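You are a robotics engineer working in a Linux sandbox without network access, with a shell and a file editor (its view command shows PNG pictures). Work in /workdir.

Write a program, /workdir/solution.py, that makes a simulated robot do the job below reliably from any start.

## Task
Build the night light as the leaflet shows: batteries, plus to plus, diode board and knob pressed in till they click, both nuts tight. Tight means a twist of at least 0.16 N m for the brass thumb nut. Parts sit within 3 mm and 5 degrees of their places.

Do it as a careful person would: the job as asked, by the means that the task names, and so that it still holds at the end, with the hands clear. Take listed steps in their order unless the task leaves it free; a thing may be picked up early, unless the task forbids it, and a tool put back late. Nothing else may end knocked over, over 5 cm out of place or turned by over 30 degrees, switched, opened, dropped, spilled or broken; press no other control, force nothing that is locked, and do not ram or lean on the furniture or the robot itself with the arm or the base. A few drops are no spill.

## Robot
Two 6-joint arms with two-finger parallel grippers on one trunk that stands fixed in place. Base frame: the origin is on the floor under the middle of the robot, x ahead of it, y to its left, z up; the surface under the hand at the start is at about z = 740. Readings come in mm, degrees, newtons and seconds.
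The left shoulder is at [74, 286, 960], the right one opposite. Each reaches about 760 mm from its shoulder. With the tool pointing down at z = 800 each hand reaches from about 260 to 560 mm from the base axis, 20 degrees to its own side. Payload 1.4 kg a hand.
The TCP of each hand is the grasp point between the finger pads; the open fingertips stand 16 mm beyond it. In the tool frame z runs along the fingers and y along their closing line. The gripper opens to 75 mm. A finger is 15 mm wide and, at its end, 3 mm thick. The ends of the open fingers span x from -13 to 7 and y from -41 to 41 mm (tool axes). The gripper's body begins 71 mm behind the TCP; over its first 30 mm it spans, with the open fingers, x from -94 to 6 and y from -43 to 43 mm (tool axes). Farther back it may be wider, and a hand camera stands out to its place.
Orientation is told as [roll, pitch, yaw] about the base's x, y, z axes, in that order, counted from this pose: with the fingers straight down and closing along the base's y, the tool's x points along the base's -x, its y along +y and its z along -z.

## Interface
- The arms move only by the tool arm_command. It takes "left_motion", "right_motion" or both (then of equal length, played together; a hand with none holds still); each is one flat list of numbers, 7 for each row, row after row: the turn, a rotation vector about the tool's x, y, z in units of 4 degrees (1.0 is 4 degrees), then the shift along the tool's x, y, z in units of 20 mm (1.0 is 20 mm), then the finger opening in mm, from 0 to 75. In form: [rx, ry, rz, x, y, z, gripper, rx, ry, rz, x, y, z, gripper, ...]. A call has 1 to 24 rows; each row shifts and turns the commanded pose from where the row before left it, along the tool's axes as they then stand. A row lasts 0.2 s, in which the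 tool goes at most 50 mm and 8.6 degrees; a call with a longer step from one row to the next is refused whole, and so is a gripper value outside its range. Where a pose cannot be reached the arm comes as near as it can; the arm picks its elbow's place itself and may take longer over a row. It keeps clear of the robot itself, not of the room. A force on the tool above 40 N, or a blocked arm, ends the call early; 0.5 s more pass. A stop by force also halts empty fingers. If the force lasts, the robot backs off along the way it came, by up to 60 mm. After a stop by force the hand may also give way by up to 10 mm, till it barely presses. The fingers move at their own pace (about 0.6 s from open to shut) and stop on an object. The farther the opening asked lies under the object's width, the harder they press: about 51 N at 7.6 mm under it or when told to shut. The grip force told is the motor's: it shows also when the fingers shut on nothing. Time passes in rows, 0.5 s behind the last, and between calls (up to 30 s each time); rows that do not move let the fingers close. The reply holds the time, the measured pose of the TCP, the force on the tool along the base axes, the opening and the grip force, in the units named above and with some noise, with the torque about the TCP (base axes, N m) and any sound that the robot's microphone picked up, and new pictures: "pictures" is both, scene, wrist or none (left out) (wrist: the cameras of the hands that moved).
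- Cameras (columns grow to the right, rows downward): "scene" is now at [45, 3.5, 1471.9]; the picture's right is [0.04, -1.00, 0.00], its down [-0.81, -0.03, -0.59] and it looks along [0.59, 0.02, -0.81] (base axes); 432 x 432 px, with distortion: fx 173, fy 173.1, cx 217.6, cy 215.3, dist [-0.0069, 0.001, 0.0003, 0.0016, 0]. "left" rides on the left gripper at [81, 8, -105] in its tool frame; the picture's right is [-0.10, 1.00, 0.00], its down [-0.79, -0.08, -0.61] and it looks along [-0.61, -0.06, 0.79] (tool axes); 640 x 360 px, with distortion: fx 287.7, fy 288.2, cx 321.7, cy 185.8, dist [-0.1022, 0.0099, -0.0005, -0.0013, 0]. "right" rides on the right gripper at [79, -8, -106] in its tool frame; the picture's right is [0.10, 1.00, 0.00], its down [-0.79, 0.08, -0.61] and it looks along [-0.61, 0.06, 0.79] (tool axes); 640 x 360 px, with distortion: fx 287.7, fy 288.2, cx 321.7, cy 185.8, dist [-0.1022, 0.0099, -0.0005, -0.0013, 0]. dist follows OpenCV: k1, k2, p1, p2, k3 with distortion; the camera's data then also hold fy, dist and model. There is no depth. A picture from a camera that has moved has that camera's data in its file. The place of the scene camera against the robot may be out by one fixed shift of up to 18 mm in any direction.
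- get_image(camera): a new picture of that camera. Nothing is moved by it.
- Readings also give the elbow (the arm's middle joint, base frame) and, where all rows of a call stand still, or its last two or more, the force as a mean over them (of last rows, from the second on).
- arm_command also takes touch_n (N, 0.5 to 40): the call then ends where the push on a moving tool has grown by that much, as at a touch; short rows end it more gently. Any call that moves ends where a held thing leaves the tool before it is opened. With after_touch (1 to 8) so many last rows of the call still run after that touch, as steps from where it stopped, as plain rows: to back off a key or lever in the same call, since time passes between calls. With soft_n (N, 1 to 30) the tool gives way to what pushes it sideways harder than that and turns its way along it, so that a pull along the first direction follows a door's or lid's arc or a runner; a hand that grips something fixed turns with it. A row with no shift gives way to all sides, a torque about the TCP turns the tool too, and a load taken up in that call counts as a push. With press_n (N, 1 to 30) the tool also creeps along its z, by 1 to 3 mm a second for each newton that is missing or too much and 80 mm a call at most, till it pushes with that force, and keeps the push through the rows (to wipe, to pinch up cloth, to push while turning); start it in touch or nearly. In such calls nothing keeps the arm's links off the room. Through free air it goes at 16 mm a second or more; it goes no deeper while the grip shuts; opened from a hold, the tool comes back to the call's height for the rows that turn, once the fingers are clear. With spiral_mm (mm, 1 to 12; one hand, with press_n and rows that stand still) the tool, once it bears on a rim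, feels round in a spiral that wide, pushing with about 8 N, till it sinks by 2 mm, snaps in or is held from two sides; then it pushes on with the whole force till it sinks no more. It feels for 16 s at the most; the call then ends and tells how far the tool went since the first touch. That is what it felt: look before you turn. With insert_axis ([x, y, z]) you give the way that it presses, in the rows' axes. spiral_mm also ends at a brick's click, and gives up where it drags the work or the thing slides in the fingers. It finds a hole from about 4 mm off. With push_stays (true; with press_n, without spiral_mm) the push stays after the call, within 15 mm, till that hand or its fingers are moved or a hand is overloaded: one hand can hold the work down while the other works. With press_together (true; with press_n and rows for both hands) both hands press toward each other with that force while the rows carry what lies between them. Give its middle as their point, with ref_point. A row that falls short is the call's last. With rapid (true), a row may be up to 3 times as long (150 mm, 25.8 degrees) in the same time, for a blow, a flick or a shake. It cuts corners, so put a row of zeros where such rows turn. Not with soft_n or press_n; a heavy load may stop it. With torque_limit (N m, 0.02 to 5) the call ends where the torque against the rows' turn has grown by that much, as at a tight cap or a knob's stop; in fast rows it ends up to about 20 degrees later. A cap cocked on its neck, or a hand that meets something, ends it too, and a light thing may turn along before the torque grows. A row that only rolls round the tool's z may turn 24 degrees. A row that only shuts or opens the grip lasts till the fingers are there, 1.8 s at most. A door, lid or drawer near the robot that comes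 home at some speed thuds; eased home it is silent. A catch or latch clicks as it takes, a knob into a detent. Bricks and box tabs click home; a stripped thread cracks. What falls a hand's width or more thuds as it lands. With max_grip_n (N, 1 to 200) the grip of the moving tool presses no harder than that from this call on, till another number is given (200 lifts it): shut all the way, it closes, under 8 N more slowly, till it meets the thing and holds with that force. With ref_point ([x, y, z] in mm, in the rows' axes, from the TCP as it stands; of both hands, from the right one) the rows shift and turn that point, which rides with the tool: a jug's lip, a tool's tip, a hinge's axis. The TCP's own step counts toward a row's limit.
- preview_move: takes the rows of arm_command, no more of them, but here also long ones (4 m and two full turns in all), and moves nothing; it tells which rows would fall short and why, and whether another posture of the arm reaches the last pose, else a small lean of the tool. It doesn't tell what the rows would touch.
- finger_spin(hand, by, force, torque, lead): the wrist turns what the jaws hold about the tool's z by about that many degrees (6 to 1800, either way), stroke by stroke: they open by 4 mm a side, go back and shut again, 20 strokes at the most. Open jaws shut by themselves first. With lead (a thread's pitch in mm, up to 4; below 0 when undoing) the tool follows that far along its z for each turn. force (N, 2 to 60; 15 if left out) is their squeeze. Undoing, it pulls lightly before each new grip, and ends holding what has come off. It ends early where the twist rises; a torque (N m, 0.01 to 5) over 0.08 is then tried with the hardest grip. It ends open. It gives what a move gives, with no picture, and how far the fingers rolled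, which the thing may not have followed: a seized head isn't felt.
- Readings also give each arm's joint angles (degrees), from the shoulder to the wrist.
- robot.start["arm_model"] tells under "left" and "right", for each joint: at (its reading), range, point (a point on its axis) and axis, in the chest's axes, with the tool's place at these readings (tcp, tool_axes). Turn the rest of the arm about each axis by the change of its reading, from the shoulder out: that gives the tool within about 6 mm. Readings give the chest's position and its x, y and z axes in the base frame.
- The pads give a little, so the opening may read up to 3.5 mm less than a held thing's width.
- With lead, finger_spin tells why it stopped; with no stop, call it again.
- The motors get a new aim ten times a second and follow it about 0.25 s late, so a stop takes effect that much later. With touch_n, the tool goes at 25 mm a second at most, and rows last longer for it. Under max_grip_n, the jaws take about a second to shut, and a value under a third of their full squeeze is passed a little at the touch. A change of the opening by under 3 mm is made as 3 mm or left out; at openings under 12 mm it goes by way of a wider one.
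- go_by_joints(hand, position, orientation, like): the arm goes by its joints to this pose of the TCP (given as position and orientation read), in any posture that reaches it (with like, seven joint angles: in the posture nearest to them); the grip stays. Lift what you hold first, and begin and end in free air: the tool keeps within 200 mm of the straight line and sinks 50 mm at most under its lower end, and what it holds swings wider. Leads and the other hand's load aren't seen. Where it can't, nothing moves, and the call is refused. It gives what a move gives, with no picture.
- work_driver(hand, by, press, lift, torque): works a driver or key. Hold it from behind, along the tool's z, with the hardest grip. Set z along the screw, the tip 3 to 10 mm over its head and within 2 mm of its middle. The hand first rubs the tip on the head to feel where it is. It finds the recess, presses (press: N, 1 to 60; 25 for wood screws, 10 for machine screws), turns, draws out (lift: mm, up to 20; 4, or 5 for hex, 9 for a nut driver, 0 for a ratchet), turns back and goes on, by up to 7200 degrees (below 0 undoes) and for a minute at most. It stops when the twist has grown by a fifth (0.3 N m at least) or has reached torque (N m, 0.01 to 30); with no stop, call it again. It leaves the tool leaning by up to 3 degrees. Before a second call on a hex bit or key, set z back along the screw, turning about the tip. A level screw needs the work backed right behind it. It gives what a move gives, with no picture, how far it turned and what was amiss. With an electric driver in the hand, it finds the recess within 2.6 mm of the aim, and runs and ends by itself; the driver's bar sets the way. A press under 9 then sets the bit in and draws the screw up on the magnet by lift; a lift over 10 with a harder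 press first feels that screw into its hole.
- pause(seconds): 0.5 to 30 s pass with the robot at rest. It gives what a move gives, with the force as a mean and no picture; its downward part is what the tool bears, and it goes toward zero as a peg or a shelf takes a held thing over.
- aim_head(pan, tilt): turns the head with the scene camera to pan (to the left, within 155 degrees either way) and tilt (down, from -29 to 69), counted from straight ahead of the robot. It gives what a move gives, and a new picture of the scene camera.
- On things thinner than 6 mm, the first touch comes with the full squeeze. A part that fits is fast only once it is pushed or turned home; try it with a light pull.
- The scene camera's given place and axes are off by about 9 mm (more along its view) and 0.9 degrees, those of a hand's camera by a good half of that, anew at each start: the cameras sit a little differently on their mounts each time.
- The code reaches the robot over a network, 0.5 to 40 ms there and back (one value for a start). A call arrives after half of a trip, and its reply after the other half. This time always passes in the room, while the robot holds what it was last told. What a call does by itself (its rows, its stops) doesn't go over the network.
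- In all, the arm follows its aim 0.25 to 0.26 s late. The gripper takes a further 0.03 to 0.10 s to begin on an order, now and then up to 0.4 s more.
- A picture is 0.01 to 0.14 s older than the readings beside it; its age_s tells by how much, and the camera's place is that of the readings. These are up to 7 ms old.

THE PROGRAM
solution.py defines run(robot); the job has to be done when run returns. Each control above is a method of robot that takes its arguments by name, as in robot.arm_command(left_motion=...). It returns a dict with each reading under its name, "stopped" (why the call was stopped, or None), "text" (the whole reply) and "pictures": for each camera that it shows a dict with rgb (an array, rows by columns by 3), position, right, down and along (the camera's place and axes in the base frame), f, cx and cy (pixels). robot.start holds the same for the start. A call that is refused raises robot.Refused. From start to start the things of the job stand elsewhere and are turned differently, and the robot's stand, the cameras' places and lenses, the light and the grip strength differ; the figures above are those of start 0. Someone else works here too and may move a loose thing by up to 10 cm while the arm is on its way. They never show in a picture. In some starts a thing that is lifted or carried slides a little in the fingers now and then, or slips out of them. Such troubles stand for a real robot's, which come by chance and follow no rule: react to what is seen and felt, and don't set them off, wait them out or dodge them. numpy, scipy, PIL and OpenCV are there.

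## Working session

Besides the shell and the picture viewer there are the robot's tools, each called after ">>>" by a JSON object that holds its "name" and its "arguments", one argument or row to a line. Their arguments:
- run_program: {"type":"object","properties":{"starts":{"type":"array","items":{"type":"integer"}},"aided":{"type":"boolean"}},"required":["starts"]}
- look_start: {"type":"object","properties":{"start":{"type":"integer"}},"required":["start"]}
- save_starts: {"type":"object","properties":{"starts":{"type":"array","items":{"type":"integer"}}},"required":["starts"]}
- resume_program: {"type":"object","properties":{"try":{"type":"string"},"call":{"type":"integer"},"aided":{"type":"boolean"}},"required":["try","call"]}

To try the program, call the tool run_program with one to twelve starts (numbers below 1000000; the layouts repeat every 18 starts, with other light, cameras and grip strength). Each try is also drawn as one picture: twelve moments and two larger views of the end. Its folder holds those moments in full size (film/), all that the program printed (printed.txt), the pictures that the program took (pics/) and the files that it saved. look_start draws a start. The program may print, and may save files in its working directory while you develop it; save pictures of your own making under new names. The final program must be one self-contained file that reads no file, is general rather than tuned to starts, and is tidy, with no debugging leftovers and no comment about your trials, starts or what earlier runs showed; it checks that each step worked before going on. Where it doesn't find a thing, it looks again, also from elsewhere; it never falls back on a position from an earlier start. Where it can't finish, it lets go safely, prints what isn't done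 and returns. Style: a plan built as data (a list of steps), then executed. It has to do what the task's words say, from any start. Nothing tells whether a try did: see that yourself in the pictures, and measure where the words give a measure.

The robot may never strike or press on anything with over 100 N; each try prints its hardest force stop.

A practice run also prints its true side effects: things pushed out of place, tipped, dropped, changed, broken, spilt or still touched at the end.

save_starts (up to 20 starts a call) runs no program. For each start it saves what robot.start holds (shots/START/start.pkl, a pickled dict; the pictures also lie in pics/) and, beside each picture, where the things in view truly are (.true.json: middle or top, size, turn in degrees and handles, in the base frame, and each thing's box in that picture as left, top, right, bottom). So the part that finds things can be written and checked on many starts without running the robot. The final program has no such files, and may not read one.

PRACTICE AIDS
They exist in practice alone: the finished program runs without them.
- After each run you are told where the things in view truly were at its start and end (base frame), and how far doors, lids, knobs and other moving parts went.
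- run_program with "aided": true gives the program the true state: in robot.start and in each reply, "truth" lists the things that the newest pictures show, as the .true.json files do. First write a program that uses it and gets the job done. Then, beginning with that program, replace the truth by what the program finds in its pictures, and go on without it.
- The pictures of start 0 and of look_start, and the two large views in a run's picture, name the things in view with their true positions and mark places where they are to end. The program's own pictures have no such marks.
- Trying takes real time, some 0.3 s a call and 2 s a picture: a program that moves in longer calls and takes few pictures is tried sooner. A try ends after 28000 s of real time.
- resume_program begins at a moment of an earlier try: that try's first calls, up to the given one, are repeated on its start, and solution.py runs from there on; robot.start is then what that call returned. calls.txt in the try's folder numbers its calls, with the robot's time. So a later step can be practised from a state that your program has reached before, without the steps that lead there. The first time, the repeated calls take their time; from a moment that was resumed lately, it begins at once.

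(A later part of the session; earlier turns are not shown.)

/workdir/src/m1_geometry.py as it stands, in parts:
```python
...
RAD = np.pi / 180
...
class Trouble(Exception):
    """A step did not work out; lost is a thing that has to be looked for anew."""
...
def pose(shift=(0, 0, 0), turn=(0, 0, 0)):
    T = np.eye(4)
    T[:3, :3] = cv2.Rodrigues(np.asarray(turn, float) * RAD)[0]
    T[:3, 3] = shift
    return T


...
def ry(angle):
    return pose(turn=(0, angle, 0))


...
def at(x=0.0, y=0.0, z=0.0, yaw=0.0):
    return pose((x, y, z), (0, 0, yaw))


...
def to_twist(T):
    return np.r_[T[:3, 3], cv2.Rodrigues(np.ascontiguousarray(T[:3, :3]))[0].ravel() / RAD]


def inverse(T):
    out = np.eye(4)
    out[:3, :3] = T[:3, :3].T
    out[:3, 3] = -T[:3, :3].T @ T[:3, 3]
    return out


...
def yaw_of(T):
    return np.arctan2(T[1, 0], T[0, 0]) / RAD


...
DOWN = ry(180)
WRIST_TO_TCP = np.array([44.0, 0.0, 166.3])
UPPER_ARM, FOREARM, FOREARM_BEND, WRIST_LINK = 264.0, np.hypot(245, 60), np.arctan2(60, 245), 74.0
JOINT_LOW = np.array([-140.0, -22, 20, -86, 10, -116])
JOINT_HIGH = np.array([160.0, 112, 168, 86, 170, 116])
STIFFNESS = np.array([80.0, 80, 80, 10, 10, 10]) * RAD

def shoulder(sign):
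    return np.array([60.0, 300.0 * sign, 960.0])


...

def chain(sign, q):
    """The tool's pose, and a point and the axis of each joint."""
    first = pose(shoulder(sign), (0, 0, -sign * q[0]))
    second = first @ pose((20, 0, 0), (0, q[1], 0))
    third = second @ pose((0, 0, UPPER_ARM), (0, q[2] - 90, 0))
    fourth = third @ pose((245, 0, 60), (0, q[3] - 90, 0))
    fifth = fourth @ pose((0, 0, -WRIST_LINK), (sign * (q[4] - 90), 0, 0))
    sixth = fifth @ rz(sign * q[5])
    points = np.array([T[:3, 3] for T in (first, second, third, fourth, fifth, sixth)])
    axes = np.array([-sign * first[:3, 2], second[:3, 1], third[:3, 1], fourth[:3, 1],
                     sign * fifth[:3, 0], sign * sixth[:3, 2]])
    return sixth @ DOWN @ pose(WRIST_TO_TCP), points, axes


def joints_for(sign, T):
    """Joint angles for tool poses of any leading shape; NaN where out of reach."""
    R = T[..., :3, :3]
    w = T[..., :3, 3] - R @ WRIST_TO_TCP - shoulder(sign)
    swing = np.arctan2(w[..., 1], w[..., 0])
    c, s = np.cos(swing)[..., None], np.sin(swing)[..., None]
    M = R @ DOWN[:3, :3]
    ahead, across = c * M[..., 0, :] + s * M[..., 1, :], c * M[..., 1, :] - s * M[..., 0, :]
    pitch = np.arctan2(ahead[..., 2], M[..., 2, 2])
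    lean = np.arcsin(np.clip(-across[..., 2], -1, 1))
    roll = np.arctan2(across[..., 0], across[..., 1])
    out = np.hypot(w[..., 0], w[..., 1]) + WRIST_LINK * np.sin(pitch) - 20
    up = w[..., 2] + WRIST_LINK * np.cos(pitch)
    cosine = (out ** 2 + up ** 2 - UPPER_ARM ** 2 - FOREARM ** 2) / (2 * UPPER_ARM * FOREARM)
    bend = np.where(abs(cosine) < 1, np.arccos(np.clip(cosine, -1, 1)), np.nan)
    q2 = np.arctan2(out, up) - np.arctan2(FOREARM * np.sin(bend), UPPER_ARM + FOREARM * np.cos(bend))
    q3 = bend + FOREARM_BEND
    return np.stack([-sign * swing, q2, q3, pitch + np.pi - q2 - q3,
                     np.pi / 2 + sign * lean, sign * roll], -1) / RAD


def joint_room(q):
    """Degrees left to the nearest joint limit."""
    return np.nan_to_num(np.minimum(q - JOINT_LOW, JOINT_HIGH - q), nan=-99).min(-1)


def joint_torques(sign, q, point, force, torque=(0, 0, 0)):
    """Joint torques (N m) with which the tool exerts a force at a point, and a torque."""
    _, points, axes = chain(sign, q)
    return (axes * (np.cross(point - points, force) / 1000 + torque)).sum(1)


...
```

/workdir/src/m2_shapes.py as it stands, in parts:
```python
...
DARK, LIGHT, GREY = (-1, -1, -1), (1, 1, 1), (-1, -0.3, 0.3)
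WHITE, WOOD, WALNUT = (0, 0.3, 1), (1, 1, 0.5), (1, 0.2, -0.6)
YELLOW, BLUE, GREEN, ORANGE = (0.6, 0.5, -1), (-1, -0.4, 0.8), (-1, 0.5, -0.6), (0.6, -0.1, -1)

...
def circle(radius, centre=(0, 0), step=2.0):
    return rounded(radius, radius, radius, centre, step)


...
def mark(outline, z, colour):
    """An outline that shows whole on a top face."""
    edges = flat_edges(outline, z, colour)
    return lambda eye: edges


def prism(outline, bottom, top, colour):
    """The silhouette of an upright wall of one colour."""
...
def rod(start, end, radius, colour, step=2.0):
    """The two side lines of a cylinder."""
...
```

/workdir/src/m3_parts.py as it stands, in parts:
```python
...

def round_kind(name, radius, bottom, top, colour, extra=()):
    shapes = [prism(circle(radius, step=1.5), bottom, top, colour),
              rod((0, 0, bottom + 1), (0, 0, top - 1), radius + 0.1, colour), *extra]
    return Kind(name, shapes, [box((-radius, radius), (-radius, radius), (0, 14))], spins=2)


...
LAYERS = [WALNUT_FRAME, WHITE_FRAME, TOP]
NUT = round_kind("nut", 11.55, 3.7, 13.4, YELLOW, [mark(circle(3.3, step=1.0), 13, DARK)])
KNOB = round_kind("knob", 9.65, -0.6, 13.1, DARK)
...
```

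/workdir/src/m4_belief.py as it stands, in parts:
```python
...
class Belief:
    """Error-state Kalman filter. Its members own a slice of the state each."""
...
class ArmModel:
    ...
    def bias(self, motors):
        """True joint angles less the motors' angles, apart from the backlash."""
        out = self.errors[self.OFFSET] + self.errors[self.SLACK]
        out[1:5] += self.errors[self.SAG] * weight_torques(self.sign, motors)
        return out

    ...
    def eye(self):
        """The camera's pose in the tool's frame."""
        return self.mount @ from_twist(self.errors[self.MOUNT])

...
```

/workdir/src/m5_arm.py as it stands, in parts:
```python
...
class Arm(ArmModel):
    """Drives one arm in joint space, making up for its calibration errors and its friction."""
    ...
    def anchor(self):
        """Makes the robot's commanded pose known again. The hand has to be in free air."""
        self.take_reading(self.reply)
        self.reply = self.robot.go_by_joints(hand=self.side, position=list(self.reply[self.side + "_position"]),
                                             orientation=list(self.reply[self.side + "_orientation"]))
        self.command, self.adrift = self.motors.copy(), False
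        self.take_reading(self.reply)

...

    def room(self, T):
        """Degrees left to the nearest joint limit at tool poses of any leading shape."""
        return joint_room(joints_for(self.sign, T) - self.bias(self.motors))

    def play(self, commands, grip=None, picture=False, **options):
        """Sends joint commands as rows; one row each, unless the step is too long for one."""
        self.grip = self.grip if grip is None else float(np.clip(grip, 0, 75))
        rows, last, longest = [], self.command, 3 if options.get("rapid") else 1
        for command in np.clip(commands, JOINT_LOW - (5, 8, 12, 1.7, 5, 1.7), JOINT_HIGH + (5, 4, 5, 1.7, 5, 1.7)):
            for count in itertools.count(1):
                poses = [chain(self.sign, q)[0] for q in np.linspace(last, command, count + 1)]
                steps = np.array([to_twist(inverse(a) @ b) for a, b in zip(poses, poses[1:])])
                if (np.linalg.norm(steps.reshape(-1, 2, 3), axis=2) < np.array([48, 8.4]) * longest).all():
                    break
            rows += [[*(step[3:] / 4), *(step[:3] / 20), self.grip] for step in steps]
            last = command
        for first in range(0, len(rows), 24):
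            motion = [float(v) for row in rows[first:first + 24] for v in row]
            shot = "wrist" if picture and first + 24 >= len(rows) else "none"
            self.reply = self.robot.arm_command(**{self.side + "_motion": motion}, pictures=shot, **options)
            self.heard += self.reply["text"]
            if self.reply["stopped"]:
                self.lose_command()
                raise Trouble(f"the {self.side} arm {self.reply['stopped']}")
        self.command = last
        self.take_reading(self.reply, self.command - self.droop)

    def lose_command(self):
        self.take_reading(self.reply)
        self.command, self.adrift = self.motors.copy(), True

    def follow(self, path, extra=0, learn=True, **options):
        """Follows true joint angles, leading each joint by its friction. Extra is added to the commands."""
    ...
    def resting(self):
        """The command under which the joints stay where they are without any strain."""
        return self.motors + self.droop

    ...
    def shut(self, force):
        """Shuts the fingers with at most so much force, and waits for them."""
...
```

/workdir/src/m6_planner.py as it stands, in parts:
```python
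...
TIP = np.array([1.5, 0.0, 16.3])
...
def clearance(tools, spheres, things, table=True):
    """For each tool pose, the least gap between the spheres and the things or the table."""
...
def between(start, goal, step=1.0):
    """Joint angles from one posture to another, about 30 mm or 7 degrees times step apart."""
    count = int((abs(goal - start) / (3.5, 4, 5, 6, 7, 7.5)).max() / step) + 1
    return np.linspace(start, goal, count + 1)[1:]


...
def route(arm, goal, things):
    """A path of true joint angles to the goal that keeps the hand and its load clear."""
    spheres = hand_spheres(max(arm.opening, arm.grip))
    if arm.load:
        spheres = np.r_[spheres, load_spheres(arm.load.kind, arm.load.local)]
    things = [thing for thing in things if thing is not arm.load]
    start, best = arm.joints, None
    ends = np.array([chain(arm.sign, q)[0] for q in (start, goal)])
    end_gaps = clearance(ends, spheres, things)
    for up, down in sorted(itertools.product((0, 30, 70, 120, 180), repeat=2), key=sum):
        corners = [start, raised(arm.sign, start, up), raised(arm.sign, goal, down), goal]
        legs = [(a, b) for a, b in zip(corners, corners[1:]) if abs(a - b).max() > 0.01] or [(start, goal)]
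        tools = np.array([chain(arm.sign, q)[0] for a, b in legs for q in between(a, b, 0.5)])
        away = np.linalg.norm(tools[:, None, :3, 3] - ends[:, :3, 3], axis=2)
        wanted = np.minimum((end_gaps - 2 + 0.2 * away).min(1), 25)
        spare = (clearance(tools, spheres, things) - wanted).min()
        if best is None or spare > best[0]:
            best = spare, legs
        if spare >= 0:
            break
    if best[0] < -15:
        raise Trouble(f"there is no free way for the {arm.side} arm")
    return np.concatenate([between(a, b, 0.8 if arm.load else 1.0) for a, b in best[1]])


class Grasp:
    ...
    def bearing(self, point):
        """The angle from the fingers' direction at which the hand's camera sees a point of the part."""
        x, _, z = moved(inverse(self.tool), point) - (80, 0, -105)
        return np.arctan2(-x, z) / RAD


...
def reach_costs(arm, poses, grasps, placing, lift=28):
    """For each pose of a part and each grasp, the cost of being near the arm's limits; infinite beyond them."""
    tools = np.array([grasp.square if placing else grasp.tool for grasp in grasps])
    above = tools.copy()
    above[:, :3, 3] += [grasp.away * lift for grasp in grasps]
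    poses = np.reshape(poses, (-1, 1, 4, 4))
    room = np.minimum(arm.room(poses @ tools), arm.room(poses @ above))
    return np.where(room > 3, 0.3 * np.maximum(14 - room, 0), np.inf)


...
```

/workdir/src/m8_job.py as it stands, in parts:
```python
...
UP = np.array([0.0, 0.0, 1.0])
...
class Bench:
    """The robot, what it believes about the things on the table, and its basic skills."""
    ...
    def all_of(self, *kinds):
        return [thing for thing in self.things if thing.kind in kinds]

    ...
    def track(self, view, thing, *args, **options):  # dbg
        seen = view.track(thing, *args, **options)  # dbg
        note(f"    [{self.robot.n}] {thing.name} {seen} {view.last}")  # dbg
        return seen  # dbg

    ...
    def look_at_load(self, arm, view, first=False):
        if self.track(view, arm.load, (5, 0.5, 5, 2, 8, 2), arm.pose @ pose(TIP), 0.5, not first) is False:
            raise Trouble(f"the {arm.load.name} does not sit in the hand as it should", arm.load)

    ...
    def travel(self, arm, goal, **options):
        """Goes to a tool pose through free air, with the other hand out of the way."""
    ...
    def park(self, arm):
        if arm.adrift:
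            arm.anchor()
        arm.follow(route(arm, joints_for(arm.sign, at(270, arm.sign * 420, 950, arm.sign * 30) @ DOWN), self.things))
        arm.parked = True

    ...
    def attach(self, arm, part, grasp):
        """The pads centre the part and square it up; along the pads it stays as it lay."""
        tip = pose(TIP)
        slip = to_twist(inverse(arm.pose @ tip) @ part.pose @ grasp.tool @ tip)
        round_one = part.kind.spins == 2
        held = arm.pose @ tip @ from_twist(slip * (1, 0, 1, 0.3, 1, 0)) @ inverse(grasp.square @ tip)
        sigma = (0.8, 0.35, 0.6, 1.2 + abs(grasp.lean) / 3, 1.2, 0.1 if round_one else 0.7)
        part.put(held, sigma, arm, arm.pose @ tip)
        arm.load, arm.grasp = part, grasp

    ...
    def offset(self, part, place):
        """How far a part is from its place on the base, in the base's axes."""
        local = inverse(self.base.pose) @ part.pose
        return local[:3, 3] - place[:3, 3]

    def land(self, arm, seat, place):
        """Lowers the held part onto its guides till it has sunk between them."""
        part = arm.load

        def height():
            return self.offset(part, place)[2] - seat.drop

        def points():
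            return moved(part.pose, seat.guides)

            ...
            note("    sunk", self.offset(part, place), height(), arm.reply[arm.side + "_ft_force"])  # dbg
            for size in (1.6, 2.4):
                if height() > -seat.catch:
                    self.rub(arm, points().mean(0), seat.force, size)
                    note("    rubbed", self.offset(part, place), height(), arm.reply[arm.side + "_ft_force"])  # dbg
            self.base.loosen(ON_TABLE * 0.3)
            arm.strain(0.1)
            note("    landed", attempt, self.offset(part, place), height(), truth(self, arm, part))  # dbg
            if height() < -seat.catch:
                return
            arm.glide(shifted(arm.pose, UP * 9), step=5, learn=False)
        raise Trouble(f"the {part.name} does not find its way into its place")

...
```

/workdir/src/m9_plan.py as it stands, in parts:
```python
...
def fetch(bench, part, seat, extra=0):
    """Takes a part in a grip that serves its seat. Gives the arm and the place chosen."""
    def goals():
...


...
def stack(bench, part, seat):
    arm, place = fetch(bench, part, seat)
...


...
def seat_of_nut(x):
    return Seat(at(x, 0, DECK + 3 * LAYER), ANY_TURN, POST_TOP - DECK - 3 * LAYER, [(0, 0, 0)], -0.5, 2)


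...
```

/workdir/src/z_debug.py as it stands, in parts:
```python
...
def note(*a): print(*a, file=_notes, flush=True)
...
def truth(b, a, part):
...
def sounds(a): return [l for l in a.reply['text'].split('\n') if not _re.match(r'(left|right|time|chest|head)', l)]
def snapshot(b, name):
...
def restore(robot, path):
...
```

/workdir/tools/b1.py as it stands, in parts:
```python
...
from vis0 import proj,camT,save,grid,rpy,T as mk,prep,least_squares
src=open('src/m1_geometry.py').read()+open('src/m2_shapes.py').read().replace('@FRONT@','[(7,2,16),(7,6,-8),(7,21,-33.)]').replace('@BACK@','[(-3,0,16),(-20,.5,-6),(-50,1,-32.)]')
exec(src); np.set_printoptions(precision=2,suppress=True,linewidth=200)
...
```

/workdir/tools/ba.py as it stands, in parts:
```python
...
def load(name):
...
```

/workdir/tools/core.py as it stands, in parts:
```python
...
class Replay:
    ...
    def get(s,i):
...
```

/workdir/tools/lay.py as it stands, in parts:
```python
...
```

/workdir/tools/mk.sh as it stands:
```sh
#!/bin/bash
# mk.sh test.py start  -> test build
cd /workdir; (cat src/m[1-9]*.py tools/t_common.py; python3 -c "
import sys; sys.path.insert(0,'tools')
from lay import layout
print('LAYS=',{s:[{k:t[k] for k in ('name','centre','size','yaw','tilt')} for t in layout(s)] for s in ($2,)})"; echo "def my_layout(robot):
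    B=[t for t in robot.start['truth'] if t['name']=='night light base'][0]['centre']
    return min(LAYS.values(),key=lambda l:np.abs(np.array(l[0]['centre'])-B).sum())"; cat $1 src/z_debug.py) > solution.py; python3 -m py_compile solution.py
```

```bash
cd /workdir; python3 - <<'E'
import re
def sub(f,a,b,n=1):
    s=open(f).read(); assert a in s,(f,a); open(f,'w').write(s.replace(a,b) if n==0 else s.replace(a,b,n))
f='src/m1_geometry.py'
s=open(f).read(); i=s.index('def chain('); j=s.index('def joints_for(')
s=s[:i]+'''def hinge(shift, axis, angle):
    """Poses that shift and then turn about a coordinate axis, for angles of any shape."""
    T = np.zeros(np.shape(angle) + (4, 4)) + np.eye(4)
    i, j = (axis + 1) % 3, (axis + 2) % 3
    T[..., i, i] = T[..., j, j] = np.cos(angle * RAD)
    T[..., j, i], T[..., i, j], T[..., :3, 3] = np.sin(angle * RAD), -np.sin(angle * RAD), shift
    return T


def chain(sign, q):
    """The tool's pose, and a point and the axis of each joint, for joint angles of any leading shape."""
    links = ((shoulder(sign), 2, -sign, 0), ((20, 0, 0), 1, 1, 0), ((0, 0, UPPER_ARM), 1, 1, 90),
             ((245, 0, 60), 1, 1, 90), ((0, 0, -WRIST_LINK), 0, sign, 90), ((0, 0, 0), 2, sign, 0))
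    T, points, axes = np.eye(4), [], []
    for angle, (shift, axis, way, zero) in zip(np.moveaxis(q, -1, 0), links):
        T = T @ hinge(shift, axis, way * (angle - zero))
        points.append(T[..., :3, 3])
        axes.append(way * T[..., :3, axis])
    return T @ FLANGE_TO_TOOL, np.stack(points, -2), np.stack(axes, -2)


'''+s[j:]
s=s.replace("UPPER_ARM, FOREARM,","FLANGE_TO_TOOL = DOWN @ pose(WRIST_TO_TCP)\nUPPER_ARM, FOREARM,",1)
s=s.replace('''STIFFNESS = np''','''STAND_FRONT, STAND_TOP = 167.0, 866.0
HAND_CORNERS = np.array([(x, way * y, z) for way in (1, -1) for x, y, z in (
    (7, 45, 16), (7, 52, -45), (-15, 45, 0), (-35, 48, -20), (-55, 52, -35), (-75, 52, -44), (-98, 52, -48))], float)
STIFFNESS = np''')
s=s.replace('''def joint_torques(''','''def stand_gap(sign, q, sink=0.0):
    """How far the hand stays from the robot's own stand, even if it is sent lower by sink."""
    tool = chain(sign, q)[0]
    corners = HAND_CORNERS @ np.swapaxes(tool[..., :3, :3], -1, -2) + tool[..., None, :3, 3]
    return np.maximum(corners[..., 0] - STAND_FRONT, corners[..., 2] - sink - STAND_TOP).min(-1)


def joint_torques(''')
open(f,'w').write(s)
f='src/m5_arm.py'
sub(f,'''    def room(self, T):
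        """Degrees left to the nearest joint limit at tool poses of any leading shape."""
        return joint_room(joints_for(self.sign, T) - self.bias(self.motors))''','''    def room(self, T, sink=10.0):
        """Degrees left to the nearest joint limit, or to the stand, at tool poses of any leading shape."""
        motors = joints_for(self.sign, T) - self.bias(self.motors)
        return np.fmin(joint_room(motors), stand_gap(self.sign, motors, sink) / 2)''')
sub(f,'''poses = [chain(self.sign, q)[0] for q in np.linspace(last, command, count + 1)]''','''poses = chain(self.sign, np.linspace(last, command, count + 1))[0]''')
sub(f,'''            if self.reply["stopped"]:
                self.lose_command()
                raise Trouble(f"the {self.side} arm {self.reply['stopped']}")''','''            if self.reply["stopped"] or "out of reach" in self.reply["text"]:
                self.lose_command()
                raise Trouble(f"the {self.side} arm has stopped short: {self.reply['stopped'] or 'out of reach'}")''')
f='src/m6_planner.py'
sub(f,'''    ends = np.array([chain(arm.sign, q)[0] for q in (start, goal)])''','''    ends = chain(arm.sign, np.array([start, goal]))[0]''')
sub(f,'''        tools = np.array([chain(arm.sign, q)[0] for a, b in legs for q in between(a, b, 0.5)])
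''','''        path = np.concatenate([between(a, b, 0.5) for a, b in legs])
        tools = chain(arm.sign, path)[0]
''')
sub(f,'''        spare = (clearance(tools, spheres, things) - wanted).min()
''','''        spare = (clearance(tools, spheres, things) - wanted).min()
        spare = min(spare, 5 * stand_gap(arm.sign, path - arm.bias(arm.motors), 8).min())
''')
sub(f,'''room = np.minimum(arm.room(poses @ tools), arm.room(poses @ above))''','''room = np.minimum(arm.room(poses @ tools, 50 if placing else 10), arm.room(poses @ above))''')
f='src/m2_shapes.py'
sub(f,'''YELLOW, BLUE, GREEN, ORANGE = (0.6, 0.5, -1), (-1, -0.4, 0.8), (-1, 0.5, -0.6), (0.6, -0.1, -1)''','''YELLOW, BRASS, ORANGE = (0.6, 0.5, -1), (0.25, 0.1, -1), (0.6, -0.1, -1)
BLUE, GREEN = (-1, -0.4, 0.8), (-1, 0.5, -0.6)''')
f='src/m3_parts.py'
sub(f,'''NUT = round_kind("nut", 11.55, 3.7, 13.4, YELLOW, [mark(circle(3.3, step=1.0), 13, DARK)])''','''NUT = round_kind("nut", 11.55, 3.7, 13.4, BRASS)''')
sub(f,'''def round_kind(name, radius, bottom, top, colour, extra=()):
    shapes = [prism(circle(radius, step=1.5), bottom, top, colour),
              rod((0, 0, bottom + 1), (0, 0, top - 1), radius + 0.1, colour), *extra]''','''def round_kind(name, radius, bottom, top, colour):
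    shapes = [prism(circle(radius, step=1.0), bottom, top, colour), rod((0, 0, bottom + 1), (0, 0, top - 1), radius + 0.1, colour)]''')
f='src/m8_job.py'
sub(f,'''        if self.track(view, arm.load, (5, 0.5, 5, 2, 8, 2), arm.pose @ pose(TIP), 0.5, not first) is False:''','''        slip = (3, 0.3, 4, 0, 0, 0) if arm.load.kind.spins == 2 else (5, 0.5, 5, 2, 8, 2)
        if self.track(view, arm.load, slip, arm.pose @ pose(TIP), 0.5, not first) is False:''')
sub(f,'''sigma = (0.8, 0.35, 0.6, 1.2 + abs(grasp.lean) / 3, 1.2, 0.1 if round_one else 0.7)''','''sigma = (0.8, 0.35, 0.6) + ((0.5, 0.5, 0.1) if round_one else (1.2 + abs(grasp.lean) / 3, 1.2, 0.7))''')
sub(f,'''    def land(self, arm, seat, place):
        """Lowers the held part onto its guides till it has sunk between them."""''','''    def land(self, arm, seat, place, proof=lambda: True):
        """Lowers the held part onto its guides till it has sunk between them and the proof holds."""''')
sub(f,'''            if height() < -seat.catch:
                return''','''            if height() < -seat.catch and np.linalg.norm(self.offset(part, place)[:2]) < 7 and proof():
                return''')
E
cat > tools/t6.py <<'E'
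def run(robot):
    b=restore(robot,'/workdir/runs/022_start53/snap108.pkl'); nut=b.all_of(NUT)[0]; seat=seat_of_nut(104)
    arm,place=fetch(b,nut,seat); place=at(104,0,44.55)
    def axis(): return b.base.pose@place
    def tool(yaw,h): return axis()@at(0,0,h+4.5,yaw)@DOWN@pose(-TIP)
    ys=np.arange(0,720,5); good=arm.room(np.array([tool(y,0) for y in ys]),25)>8
    runs=[list(g) for k,g in itertools.groupby(range(len(ys)),key=lambda i:good[i]) if k]; best=max(runs,key=len); lo,hi=ys[best[0]],ys[best[-1]]; note('range',lo,hi)
    p2=inverse(b.base.pose)@tool(hi,0)@nut.local; p2=at(104,0,44.55,yaw_of(p2))
    def stroke(a,z,h,force,step=8,**o):
        path=np.array([joints_for(arm.sign,tool(y,h)) for y in np.linspace(a,z,int(abs(z-a)/step)+2)[1:]])
        ex=np.array([arm.bearing(q,axis()[:3,3],-UP*force) for q in path])
        t=arm.reply['time_s']; arm.follow(path,extra=ex,learn=False,picture=force>0,**o)
        if force: note(f' stroke {a:.0f}->{z:.0f} dt {arm.reply["time_s"]-t:.1f}',to_twist(inverse(axis())@arm.pose@DOWN),'lag',(arm.command-arm.motors)[5].round(1),arm.reply[arm.side+'_ft_force'],arm.reply[arm.side+'_torque'],arm.opening,truth(b,arm,nut),sounds(arm))
    def proof():
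        stroke(hi,lo,6,2.5,step=12,rapid=True)
        z=arm.pose[2,3]; arm.play([arm.resting()+arm.bearing(arm.joints,axis()[:3,3],UP*3.5)-arm.friction*(0,1,0,0,0,0)]*3,picture=True); note(' pull',arm.pose[2,3]-z,arm.reply[arm.side+'_ft_force'],truth(b,arm,nut)[:40])
        if arm.pose[2,3]-z<3: return True
        stroke(lo,hi,16,0,step=12,rapid=True)
    b.land(arm,seat,p2,proof); snapshot(b,'landed'); arm.load=None
    h=6.5
    for n,f in enumerate([20]*15+[30,40,200]):
        h=max(h-(hi-lo)/360,0)
        arm.play([arm.resting()]*2,grip=42)
        stroke(lo,hi,h,0,step=22,rapid=True)
        arm.shut(f); note(' shut',n,arm.opening,arm.reply[arm.side+'_grip_force'],arm.reply['time_s'],b.robot.n)
        if n==8: snapshot(b,'near')
        stroke(hi,lo,h-.3,1,step=16,rapid=True)
    arm.play([arm.resting()]*2,grip=42)
E
sed -i 's/\[(0, 0, 0)\], -0.5, 2)/[(0, 0, 0)], -1.5, 2)/' src/m9_plan.py; tools/mk.sh tools/t6.py 17
```

```text
(no output)
```

>>> {"name": "resume_program", "arguments": {
  "try": "runs/022_start53",
  "call": 108,
  "aided": true
}}

```text
start 53: the program ran to its end; ended at 383 s after 133 calls; force stops 0; side effects: none; picture: runs/025_start53/film.png
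truly, at the start (base frame, mm): night light base middle [366.0, -11.0, 769.0], turned 167.0 degrees; walnut frame middle [306.0, 451.0, 755.0], turned -86.0 degrees; white acrylic frame middle [503.0, 332.0, 761.0], turned -97.0 degrees; slotted top plate middle [414.0, 343.0, 761.0], turned -97.0 degrees; orange acrylic pane middle [432.0, -261.0, 775.0], turned -87.0 degrees; green acrylic pane middle [514.0, -385.0, 793.0], turned -87.0 degrees; blue acrylic pane middle [507.0, -257.0, 810.0], turned -87.0 degrees; diode board middle [329.0, -362.0, 751.0], turned 81.0 degrees; dimmer knob middle [336.0, -151.0, 747.0], turned -100.0 degrees; blue battery middle [399.0, -223.0, 753.0], turned 101.0 degrees; blue battery middle [269.0, -157.0, 747.0], turned -148.0 degrees; brass thumb nut middle [233.0, -311.0, 747.0], turned 168.0 degrees; brass thumb nut middle [244.0, -435.0, 747.0], turned 56.0 degrees; pane parts board middle [416.0, -328.0, 750.0], turned -87.0 degrees; frame parts board middle [414.0, 343.0, 748.0], turned -97.0 degrees
truly, at the end (base frame, mm): night light base middle [366.0, -10.0, 769.0], turned 167.0 degrees; walnut frame middle [367.0, -10.0, 763.0], turned 167.0 degrees; white acrylic frame middle [367.0, -10.0, 773.0], turned 167.0 degrees; slotted top plate middle [367.0, -11.0, 783.0], turned 167.0 degrees; orange acrylic pane middle [432.0, -261.0, 775.0], turned -87.0 degrees; green acrylic pane middle [514.0, -385.0, 793.0], turned -87.0 degrees; blue acrylic pane middle [507.0, -257.0, 810.0], turned -87.0 degrees; diode board middle [329.0, -362.0, 751.0], turned 81.0 degrees; dimmer knob middle [336.0, -151.0, 747.0], turned -100.0 degrees; blue battery middle [399.0, -223.0, 753.0], turned 101.0 degrees; blue battery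 middle [269.0, -157.0, 747.0], turned -148.0 degrees; brass thumb nut middle [265.0, 13.0, 795.0], turned -93.0 degrees; brass thumb nut middle [244.0, -435.0, 747.0], turned 56.0 degrees; frame parts board middle [414.0, 343.0, 748.0], turned -97.0 degrees; pane parts board middle [416.0, -328.0, 750.0], turned -87.0 degrees; night light leaflet middle [705.0, 116.0, 873.0], turned -92.0 degrees
```

```bash
cd /workdir; cut -c1-250 runs/025_start53/notes.txt | sed 's/base \[366.*//'
```

```text
  nut: right cost 0.0 final True gap 8.0 tool [ -1.45   0.39  20.3    0.    -0.   165.  ] goal [263.23  12.03 787.84   0.06   0.06 167.04]
    [2] nut True 1.00/75/0.6 slip 0
    [3] nut True 1.00/75/1.0 slip 0
    steer 0 miss 1.85 [ 0.    0.    0.   -0.41 -0.06  0.  ]
    grasp err [ 1.04 -0.35 -0.18  0.09  0.42 -0.01]
    [7] nut True 1.00/41/0.9 slip 0
    in hand [-0.76 -0.12 -0.05  0.21 -0.37  0.  ] 22.4 [0.9, 0.2, -1.9]
range 140 305
    [9] base True 0.96/249/2.5 slip 0
    [9] nut True 1.00/41/1.2 slip 0
    [11] base True 0.96/264/2.3 slip 0
    [11] nut True 0.98/40/1.4 slip 0
    steer 7 miss 0.07 [ 0.    0.91  0.   -0.01  0.02 -0.  ]
    [19] base True 0.95/263/2.2 slip 0
    [19] nut True 0.98/40/1.3 slip 0
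    steer 3 miss 0.27 [ 0.    0.9   0.   -0.01 -0.08  0.  ]
    [23] base True 0.96/266/2.5 slip 0
    [23] nut True 1.00/41/1.3 slip 0
    steer 3 miss 0.08 [ 0.    0.82  0.    0.02 -0.    0.  ]
    hover [-0.64 -2.28 12.51] 5.0593822773546435
    sunk [-0.09 -0.56  8.19] 0.7414002233778092 [-0.1, -0.5, 0.5]
    landed 0 [-0.09 -0.56  8.19] 0.7414002233778092 TRUE [103.59   0.31  59.  ] yaw 140.0 tilt 1 
 stroke 305->140 dt 3.5 [ -0.3    0.05  25.84   0.39   0.64 140.81] lag 1.6 [0.3, 2.0, 1.3] [0.0, -0.11, 0.07] 22.4 TRUE [104.56   0.53  57.  ] yaw -24.0 tilt 0 
 pull 0.6005248147235989 [1.8, 1.6, -5.0] TRUE [104.56   0.53  57.  ] yaw -25.0 ti
SNAP 138 landed 224.8
 shut 0 22.8 17.9 230.8 35
 stroke 305->140 dt 2.9 [  0.05   0.27  23.1    0.03   0.75 140.98] lag 2.0 [1.0, 1.7, -0.3] [0.1, -0.07, 0.05] 22.8 TRUE [104.55  -1.29  57.  ] yaw 172.0 tilt 0 
 shut 1 23.0 18.6 239.8 41
 stroke 305->140 dt 2.9 [  0.72   0.22  22.45  -1.07   0.28 140.63] lag 1.9 [2.0, 0.7, 0.9] [0.11, -0.13, 0.03] 23.0 TRUE [104.55  -1.29  57.  ] yaw 13.0 tilt 0 
 shut 2 22.8 17.9 248.8 47
 stroke 305->140 dt 2.9 [  0.04   1.44  21.83  -0.96   0.07 140.9 ] lag 2.3 [1.8, 0.7, -0.3] [0.12, -0.1, 0.06] 22.8 TRUE [103.37  -0.52  56.  ] yaw -145.0 tilt 0 base [365.0, -11.0, 769.0] 168.0 []
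 shut 3 23.0 18.6 257.9 53
 stroke 305->140 dt 2.9 [ -0.19   2.6   21.82  -0.71   0.29 140.59] lag 2.0 [2.7, 1.2, -0.5] [0.12, -0.1, 0.04] 23.0 TRUE [104.35  -0.31  56.  ] yaw 55.0 tilt 0 base [365.0, -12.0, 769.0] 168.0 []
 shut 4 22.9 18.0 266.9 59
 stroke 305->140 dt 2.9 [  0.72   2.76  21.37  -1.01   0.4  140.59] lag 2.0 [1.2, 1.0, -0.3] [0.14, -0.05, 0.06] 22.8 TRUE [104.35  -0.31  55.  ] yaw -104.0 tilt 0 base [365.0, -12.0, 769.0] 168.0 []
 shut 5 23.1 18.4 275.8 65
 stroke 305->140 dt 2.9 [ -0.19   3.04  21.2   -0.77  -0.29 140.8 ] lag 2.2 [1.3, 1.2, 0.3] [0.11, -0.12, 0.08] 23.1 TRUE [104.14   0.67  55.  ] yaw 98.0 tilt 0 base [365.0, -12.0, 769.0] 168.0 []
 shut 6 22.9 17.5 284.3 70
 stroke 305->140 dt 2.9 [ -0.14   3.57  20.46  -0.56  -0.22 140.69] lag 2.1 [2.3, -1.2, 0.3] [0.14, -0.09, 0.06] 22.9 TRUE [104.14   0.67  54.  ] yaw -63.0 tilt 0 base [365.0, -12.0, 769.0] 168.0 []
 shut 7 23.1 19.1 292.4 75
 stroke 305->140 dt 2.9 [ -0.6    3.64  20.89  -0.71   0.11 140.49] lag 2.0 [2.8, 0.7, 0.4] [0.1, -0.11, 0.07] 23.1 TRUE [104.14   0.67  54.  ] yaw 139.0 tilt 0 base [365.0, -12.0, 769.0] 168.0 []
 shut 8 22.8 18.5 301.3 81
SNAP 189 near 301.3
 stroke 305->140 dt 3.0 [  0.01   3.45  19.59  -0.77   0.15 140.39] lag 1.8 [2.7, 0.1, -0.2] [0.09, -0.09, 0.06] 22.8 TRUE [104.14   0.67  53.  ] yaw -22.0 tilt 0 base [365.0, -12.0, 769.0] 168.0 []
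 shut 9 23.0 19.1 310.3 87
 stroke 305->140 dt 2.9 [  0.51   3.22  20.35  -1.06   0.21 140.79] lag 2.3 [2.2, 1.7, 1.0] [0.09, -0.11, 0.08] 23.0 TRUE [104.14   0.67  53.  ] yaw -180.0 tilt 0 base [365.0, -12.0, 769.0] 168.0 []
 shut 10 22.9 18.8 318.4 92
 stroke 305->140 dt 2.9 [  1.49   2.41  17.59  -0.6    0.61 140.45] lag 1.6 [1.9, 1.3, 0.0] [0.06, -0.07, 0.04] 22.8 TRUE [104.14   0.67  53.  ] yaw 19.0 tilt 0 base [365.0, -12.0, 769.0] 168.0 []
 shut 11 23.0 19.2 327.9 98
 stroke 305->140 dt 2.9 [  1.89   1.84  18.74  -1.27   0.17 140.83] lag 2.1 [1.4, 2.1, -0.4] [0.1, -0.14, 0.05] 23.0 TRUE [104.14   0.67  52.  ] yaw -138.0 tilt 0 base [365.0, -12.0, 769.0] 168.0 []
 shut 12 22.8 20.2 336.8 104
 stroke 305->140 dt 3.0 [  0.49   3.24  18.49  -0.4    0.6  140.7 ] lag 2.0 [2.6, 0.6, -0.4] [0.05, -0.05, 0.18] 22.9 TRUE [104.14   0.67  52.  ] yaw 117.0 tilt 0 base [365.0, -12.0, 769.0] 168.0 []
 shut 13 22.9 19.7 345.9 110
 stroke 305->140 dt 3.0 [ -0.06   2.53  19.38  -0.59   0.46 141.28] lag 2.7 [1.9, -0.3, -0.4] [0.02, -0.01, 0.17] 22.9 TRUE [103.37  -0.52  52.  ] yaw 116.0 tilt 0 base [365.0, -12.0, 769.0] 168.0 []
 shut 14 22.9 18.9 354.9 116
 stroke 305->140 dt 2.9 [ -0.43   2.32  19.41  -0.59   0.47 141.18] lag 2.6 [2.8, 1.1, 0.6] [0.03, 0.0, 0.15] 22.9 TRUE [104.35  -0.31  52.  ] yaw 115.0 tilt 0 
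 shut 15 22.8 30.3 363.2 121
 stroke 305->140 dt 2.9 [ -0.31   1.93  19.73  -0.72   0.98 141.18] lag 2.6 [2.1, 1.8, 0.3] [0.03, 0.04, 0.19] 22.8 TRUE [104.35  -0.31  52.  ] yaw 110.0 tilt 0 
 shut 16 22.8 35.7 371.2 126
 stroke 305->140 dt 2.9 [ -0.57   1.74  19.58  -0.78   0.86 140.98] lag 2.4 [1.9, 1.5, -0.5] [0.05, -0.01, 0.2] 22.6 TRUE [104.35  -0.31  52.  ] yaw 107.0 tilt 0 
 shut 17 22.5 51.7 379.3 131
 stroke 305->140 dt 2.9 [ -1.12  -0.72  19.15  -0.43   2.06 142.05] lag 3.4 [2.7, 1.9, 0.5] [-0.09, 0.05, 0.25] 22.8 TRUE [103.59   0.31  52.  ] yaw 100.0 tilt 0 
```

```bash
cd /workdir; cat > tools/t8.py <<'E'
def run(robot):
    b=restore(robot,'/workdir/runs/025_start53/snap189.pkl'); arm=b.arms[1]; nut=[n for n in b.all_of(NUT) if n.holder is arm][0]; arm.load=None
    place=at(104,0,44.55); lo,hi=140,305
    def axis(): return b.base.pose@place
    def tool(yaw,h): return axis()@at(0,0,h+4.5,yaw)@DOWN@pose(-TIP)
    def stroke(a,z,h,force,step=8,**o):
        path=np.array([joints_for(arm.sign,tool(y,h)) for y in np.linspace(a,z,int(abs(z-a)/step)+2)[1:]])
        ex=np.array([arm.bearing(q,axis()[:3,3],-UP*force) for q in path])
        t=arm.reply['time_s']; y0=yaw_of(inverse(axis())@arm.pose@DOWN)
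        try: arm.follow(path,extra=ex,learn=False,picture=force>0,**o)
        except Trouble as e: note('T',e)
        if force: note(f' stroke {a:.0f}->{z:.0f} {o} dt {arm.reply["time_s"]-t:.1f}',to_twist(inverse(axis())@arm.pose@DOWN),'lag',(arm.command-arm.motors)[5].round(1),arm.reply[arm.side+'_ft_force'],arm.reply[arm.side+'_torque'],arm.opening,truth(b,arm,nut)[:44],sounds(arm))
    h=2.5
    for n,tl in enumerate([.16,.16,.16,.16,.16,.16,.25,.35,.5,None,None]):
        arm.shut(200)
        stroke(hi,lo,h-.3,1,step=16 if n<5 else 6,**(dict(torque_limit=tl) if tl else {}),rapid=n<5)
        h=max(h-(hi-lo)/360,0)
        y=yaw_of(inverse(axis())@arm.pose@DOWN)%360
        if arm.adrift: arm.robot.arm_command(right_motion=[0,0,0,0,0,0,42.]*2); arm.grip=42; arm.anchor()
        else: arm.play([arm.resting()]*2,grip=42)
        stroke(y,hi,h,0,step=22,rapid=True)
E
tools/mk.sh tools/t8.py 17
```

```text
(no output)
```

>>> {"name": "resume_program", "arguments": {
  "try": "runs/025_start53",
  "call": 189,
  "aided": true
}}

```text
start 53: the program ran to its end; ended at 404 s after 65 calls; force stops 0; side effects: light cover is still touched; picture: runs/026_start53/film.png
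truly, at the start (base frame, mm): night light base middle [366.0, -11.0, 769.0], turned 167.0 degrees; walnut frame middle [306.0, 451.0, 755.0], turned -86.0 degrees; white acrylic frame middle [503.0, 332.0, 761.0], turned -97.0 degrees; slotted top plate middle [414.0, 343.0, 761.0], turned -97.0 degrees; orange acrylic pane middle [432.0, -261.0, 775.0], turned -87.0 degrees; green acrylic pane middle [514.0, -385.0, 793.0], turned -87.0 degrees; blue acrylic pane middle [507.0, -257.0, 810.0], turned -87.0 degrees; diode board middle [329.0, -362.0, 751.0], turned 81.0 degrees; dimmer knob middle [336.0, -151.0, 747.0], turned -100.0 degrees; blue battery middle [399.0, -223.0, 753.0], turned 101.0 degrees; blue battery middle [269.0, -157.0, 747.0], turned -148.0 degrees; brass thumb nut middle [233.0, -311.0, 747.0], turned 168.0 degrees; brass thumb nut middle [244.0, -435.0, 747.0], turned 56.0 degrees; pane parts board middle [416.0, -328.0, 750.0], turned -87.0 degrees; frame parts board middle [414.0, 343.0, 748.0], turned -97.0 degrees
truly, at the end (base frame, mm): night light base middle [366.0, -10.0, 769.0], turned 167.0 degrees; walnut frame middle [366.0, -10.0, 763.0], turned 167.0 degrees; white acrylic frame middle [366.0, -11.0, 773.0], turned 167.0 degrees; slotted top plate middle [366.0, -11.0, 783.0], turned 167.0 degrees; orange acrylic pane middle [432.0, -261.0, 775.0], turned -87.0 degrees; green acrylic pane middle [514.0, -385.0, 793.0], turned -87.0 degrees; blue acrylic pane middle [507.0, -257.0, 810.0], turned -87.0 degrees; diode board middle [329.0, -362.0, 751.0], turned 81.0 degrees; dimmer knob middle [336.0, -151.0, 747.0], turned -100.0 degrees; blue battery middle [399.0, -223.0, 753.0], turned 101.0 degrees; blue battery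 middle [269.0, -157.0, 747.0], turned -148.0 degrees; brass thumb nut middle [264.0, 14.0, 794.0], turned 100.0 degrees; frame parts board middle [414.0, 343.0, 748.0], turned -97.0 degrees; pane parts board middle [416.0, -328.0, 750.0], turned -87.0 degrees; night light leaflet middle [705.0, 116.0, 873.0], turned -92.0 degrees
```

```bash
cd /workdir; cut -c1-330 runs/026_start53/notes.txt
```

```text
 stroke 305->140 {'torque_limit': 0.16, 'rapid': True} dt 3.3 [ -0.17   3.38  19.65  -0.52  -0.1  140.49] lag 1.9 [2.6, -0.3, 0.4] [0.16, -0.26, 0.05] 22.5 TRUE [104.14   0.67  53.  ] yaw -22.0 tilt 0 []
 stroke 305->140 {'torque_limit': 0.16, 'rapid': True} dt 3.3 [  0.32   2.74  19.37  -0.65   0.42 140.49] lag 1.8 [1.0, 3.0, 0.2] [0.06, -0.13, 0.04] 22.6 TRUE [104.35  -0.31  53.  ] yaw 178.0 tilt 0 []
 stroke 305->140 {'torque_limit': 0.16, 'rapid': True} dt 3.4 [  1.17   1.21  17.98  -1.09   0.62 141.01] lag 2.3 [1.2, 1.3, 0.3] [0.17, -0.23, 0.05] 22.6 TRUE [104.35  -0.31  53.  ] yaw 18.0 tilt 0  []
 stroke 305->140 {'torque_limit': 0.16, 'rapid': True} dt 3.7 [  1.57   0.87  19.07  -1.06   0.23 141.05] lag 2.2 [1.1, 0.7, -0.2] [0.21, -0.17, 0.05] 22.4 TRUE [104.35  -0.31  52.  ] yaw -142.0 tilt  []
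T the right arm has stopped short: stopped in row 9 (right hand): the torque grew by the amount asked; the commanded pose is now the measured one
 stroke 305->140 {'torque_limit': 0.16, 'rapid': True} dt 2.9 [   2.79    2.25   18.46    0.89   -0.72 -171.09] lag 0.0 [-2.0, 0.3, -0.5] [-0.21, -0.02, -0.28] 22.4 TRUE [104.14   0.67  52.  ] yaw 110.0 tilt 0 ['stopped in row 9 (right hand): the torque grew by the amount asked; the commanded pose is now the measured one']
T the right arm has stopped short: stopped in row 3 (right hand): the torque grew by the amount asked; the commanded pose is now the measured one
 stroke 305->140 {'torque_limit': 0.16, 'rapid': False} dt 1.0 [  1.82   1.23  18.39   0.8    0.51 -59.09] lag 0.0 [-1.2, 2.4, 2.9] [0.06, -0.15, -0.29] 22.4 TRUE [104.35  -0.31  52.  ] yaw 108.0 tilt 0 []
T the right arm has stopped short: stopped in row 3 (right hand): the torque grew by the amount asked; the commanded pose is now the measured one
 stroke 305->140 {'torque_limit': 0.25, 'rapid': False} dt 1.1 [  3.1   -1.66  18.92   0.53  -0.17 -61.59] lag 0.0 [-0.7, 2.1, 1.3] [0.05, -0.19, -0.29] 22.5 TRUE [104.55  -1.29  52.  ] yaw 106.0 tilt 0 []
T the right arm has stopped short: stopped in row 3 (right hand): the torque grew by the amount asked; the commanded pose is now the measured one
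 stroke 305->140 {'torque_limit': 0.35, 'rapid': False} dt 1.3 [  2.58  -0.86  18.48   0.36  -0.06 -64.6 ] lag 0.0 [-0.7, 0.9, 0.0] [0.07, -0.21, -0.18] 22.5 TRUE [104.56   0.53  52.  ] yaw 105.0 tilt 0 []
 stroke 305->140 {'torque_limit': 0.5, 'rapid': False} dt 9.7 [  1.34  -0.59  16.79  -0.92   0.21 140.79] lag 1.8 [2.0, 1.9, 0.6] [0.19, -0.1, 0.11] 22.4 TRUE [103.36   1.28  52.  ] yaw 78.0 tilt 0  []
 stroke 305->140 {'rapid': False} dt 6.8 [  0.37  -0.3   16.71  -1.     0.42 140.83] lag 2.1 [3.4, 2.2, -0.7] [0.0, 0.04, 0.16] 22.5 TRUE [103.59   0.31  52.  ] yaw 17.0 tilt 0  []
 stroke 305->140 {'rapid': False} dt 7.0 [  9.19  -8.45  16.92  -3.19   2.28 142.4 ] lag 2.7 [1.6, 4.5, -1.6] [-0.07, 0.12, 0.36] 22.4 TRUE [103.81  -0.66  51.  ] yaw -68.0 tilt 0 []
```

```bash
cd /workdir
grep -h "grip_force" -r /dev/null; python3 - <<'E'
import glob,pickle,sys
sys.path.insert(0,'/workdir/tools')
for d in sorted(glob.glob('/workdir/runs/*')):
    try: L=pickle.load(open(d+'/log.pkl','rb')); print(d[-12:],max(max(r.get('left_grip_force',0) or 0,r.get('right_grip_force',0) or 0) for n,k,r in L if isinstance(r,dict)),end='; ')
    except Exception as e: pass
E
cat > tools/e4.py <<'E'
from core import *
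st=pickle.load(open('/workdir/shots/0/start.pkl','rb'))
class Rb: start=st
B=Belief(); 
for side in ('left',):
  a=Arm(Rb,B,side)
  for x,y,z,yaw,tip in [(250,100,1000,-20,15),(250,100,1000,0,15),(250,380,1000,0,15),(260,400,1000,30,15),(400,100,990,0,0),(420,380,990,0,0),(480,300,960,90,0),(480,300,960,-90,0),(400,480,980,60,0),(380,0,980,-60,0),(300,150,1020,-30,10),(300,150,980,-30,20),(300,150,980,-90,20)]:
    T=at(x,y,z,yaw)@ry(tip)@DOWN; q=joints_for(1,T); print((x,y,z,yaw,tip),q.round(),a.room(T).round())
for s in range(18):
    st=pickle.load(open(f'/workdir/shots/{s}/start.pkl','rb')); print(st['left_position'],st['right_position'],st['left_orientation'])
E
python3 tools/e4.py
```

```text
/012_start17 52.5; /013_start17 52.8; s/014_start5 0.2; /015_start11 0.2; /016_start17 0.3; /016_start35 0.2; /017_start17 52.1; /017_start35 52.3; /017_start53 52.2; /017_start71 52.6; /018_start17 52.3; /018_start35 52.9; /018_start53 52.6; /018_start71 52.1; /019_start53 52.3; /020_start53 51.7; /021_start17 52.9; /021_start35 52.4; /021_start71 52.6; /022_start17 52.9; /022_start35 52.7; /022_start53 52.9; /023_start53 52.6; /024_start17 0.1; /025_start53 52.7; /026_start53 52.8; (250, 100, 1000, -20, 15) [40. 22. 77. 94. 85. 20.] -8.0
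(250, 100, 1000, 0, 15) [36. 19. 83. 91. 81. 35.] -5.0
(250, 380, 1000, 0, 15) [-16.   7.  97.  90.  94. -16.] -4.0
(260, 400, 1000, 30, 15) [-28.  12.  91.  92.  89.   2.] -6.0
(400, 100, 990, 0, 0) [28. 40. 48. 92. 90. 28.] -6.0
(420, 380, 990, 0, 0) [-11.  33.  59.  88.  90. -11.] -1.0
(480, 300, 960, 90, 0) [-6. 35. 63. 82. 90. 84.] 4.0
(480, 300, 960, -90, 0) [  6.  35.  63.  82.  90. -84.] 4.0
(400, 480, 980, 60, 0) [-31.  36.  57.  87.  90.  29.] -1.0
(380, 0, 980, -60, 0) [ 45.  nan  nan  nan  90. -15.] -99.0
(300, 150, 1020, -30, 10) [32. 22. 71. 96. 90.  2.] -10.0
(300, 150, 980, -30, 20) [31. 31. 72. 97. 89.  1.] -11.0
(300, 150, 980, -90, 20) [ 46.  20.  87.  88. 104. -42.] -2.0
[268.3, 49.9, 963.0] [313.4, -239.7, 990.9] [-1.6, -0.5, -0.8]
[308.3, 121.2, 960.6] [314.0, -108.2, 960.7] [-1.2, 0.1, -0.8]
[256.7, 88.2, 1019.3] [257.5, -467.6, 996.8] [-1.6, -0.1, -0.9]
[317.5, 116.6, 985.4] [344.9, -243.7, 959.9] [0.4, -1.2, -0.6]
[306.0, 128.0, 986.2] [270.1, -445.7, 957.3] [-1.0, 0.0, -0.9]
[325.6, 229.9, 959.4] [291.4, -407.6, 955.8] [0.4, -1.1, -0.3]
[259.3, 83.5, 1004.0] [311.9, -243.4, 1004.1] [-0.8, -0.3, -0.8]
[331.7, 215.8, 959.1] [284.9, -421.4, 956.4] [-0.9, -0.6, -0.6]
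[307.9, 126.2, 960.0] [299.3, -144.1, 960.0] [-1.1, -0.2, -0.9]
[271.3, 48.9, 961.1] [364.9, -262.7, 960.2] [0.1, -1.3, -1.0]
[318.4, 112.2, 959.5] [322.8, -227.8, 959.6] [0.2, -0.9, -0.4]
[281.3, 423.3, 956.7] [377.1, -193.7, 959.9] [-0.2, 2.1, 1.0]
[303.8, 134.5, 1002.8] [320.7, -97.4, 960.9] [-1.3, -0.3, -0.7]
[265.6, 61.7, 962.0] [223.3, -505.8, 957.0] [-1.3, -0.6, -0.9]
[293.8, 266.7, 1018.1] [294.6, -407.0, 957.8] [0.2, -0.6, -0.3]
[263.3, 67.7, 1010.5] [359.9, -271.1, 959.7] [-1.6, -0.2, -0.9]
[258.7, 88.7, 1021.7] [252.2, -472.3, 957.8] [-0.7, -0.5, -0.8]
[293.7, 408.4, 956.6] [343.8, -283.1, 959.4] [0.6, 1.8, 0.9]
```

```bash
cd /workdir; cat > tools/t9.py <<'E'
OUTLOOKS = [(230, 430, 25, 75), (400, 480, 90, 32), (400, 400, 10, 8), (460, 300, 90, 8), (460, 300, -90, 8), (380, 110, -90, 8), (380, 120, -15, 8), (230, 130, -20, 8)]
def run(robot):
    b=Bench(robot)
    for a in b.arms:
        for x,y,yaw,op in OUTLOOKS:
            b.travel(a,at(x,a.sign*y,950,a.sign*yaw)@DOWN,grip=op,picture=True)
    b.park(b.arms[1]); robot.get_image(camera='scene')
E
tools/mk.sh tools/t9.py 17; python3 - <<'E'
import sys; sys.path.insert(0,'/workdir/tools')
from core import *
st=pickle.load(open('/workdir/shots/0/start.pkl','rb'))
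class Rb: start=st
a=Arm(Rb,Belief(),'left')
for x,y,yaw,op in [(230, 430, 25, 75), (400, 480, 90, 32), (400, 400, 10, 8), (460, 300, 90, 8), (460, 300, -90, 8), (380, 110, -90, 8), (380, 120, -15, 8), (230, 130, -20, 8)]:
    T=at(x,y,950,yaw)@DOWN; print(joints_for(1,T).round(),a.room(T).round())
E
```

```text
[-35.  -3. 114.  69.  90. -10.] 17.0
[-33.  31.  72.  77.  90.  57.] 9.0
[-16.  28.  76.  76.  90.  -6.] 10.0
[-6. 30. 74. 76. 90. 84.] 10.0
[  6.  30.  74.  76.  90. -84.] 10.0
[ 36.  28.  76.  76.  90. -54.] 10.0
[28. 31. 71. 77. 90. 13.] 9.0
[ 41.   2. 109.  69.  90.  21.] 17.0
```

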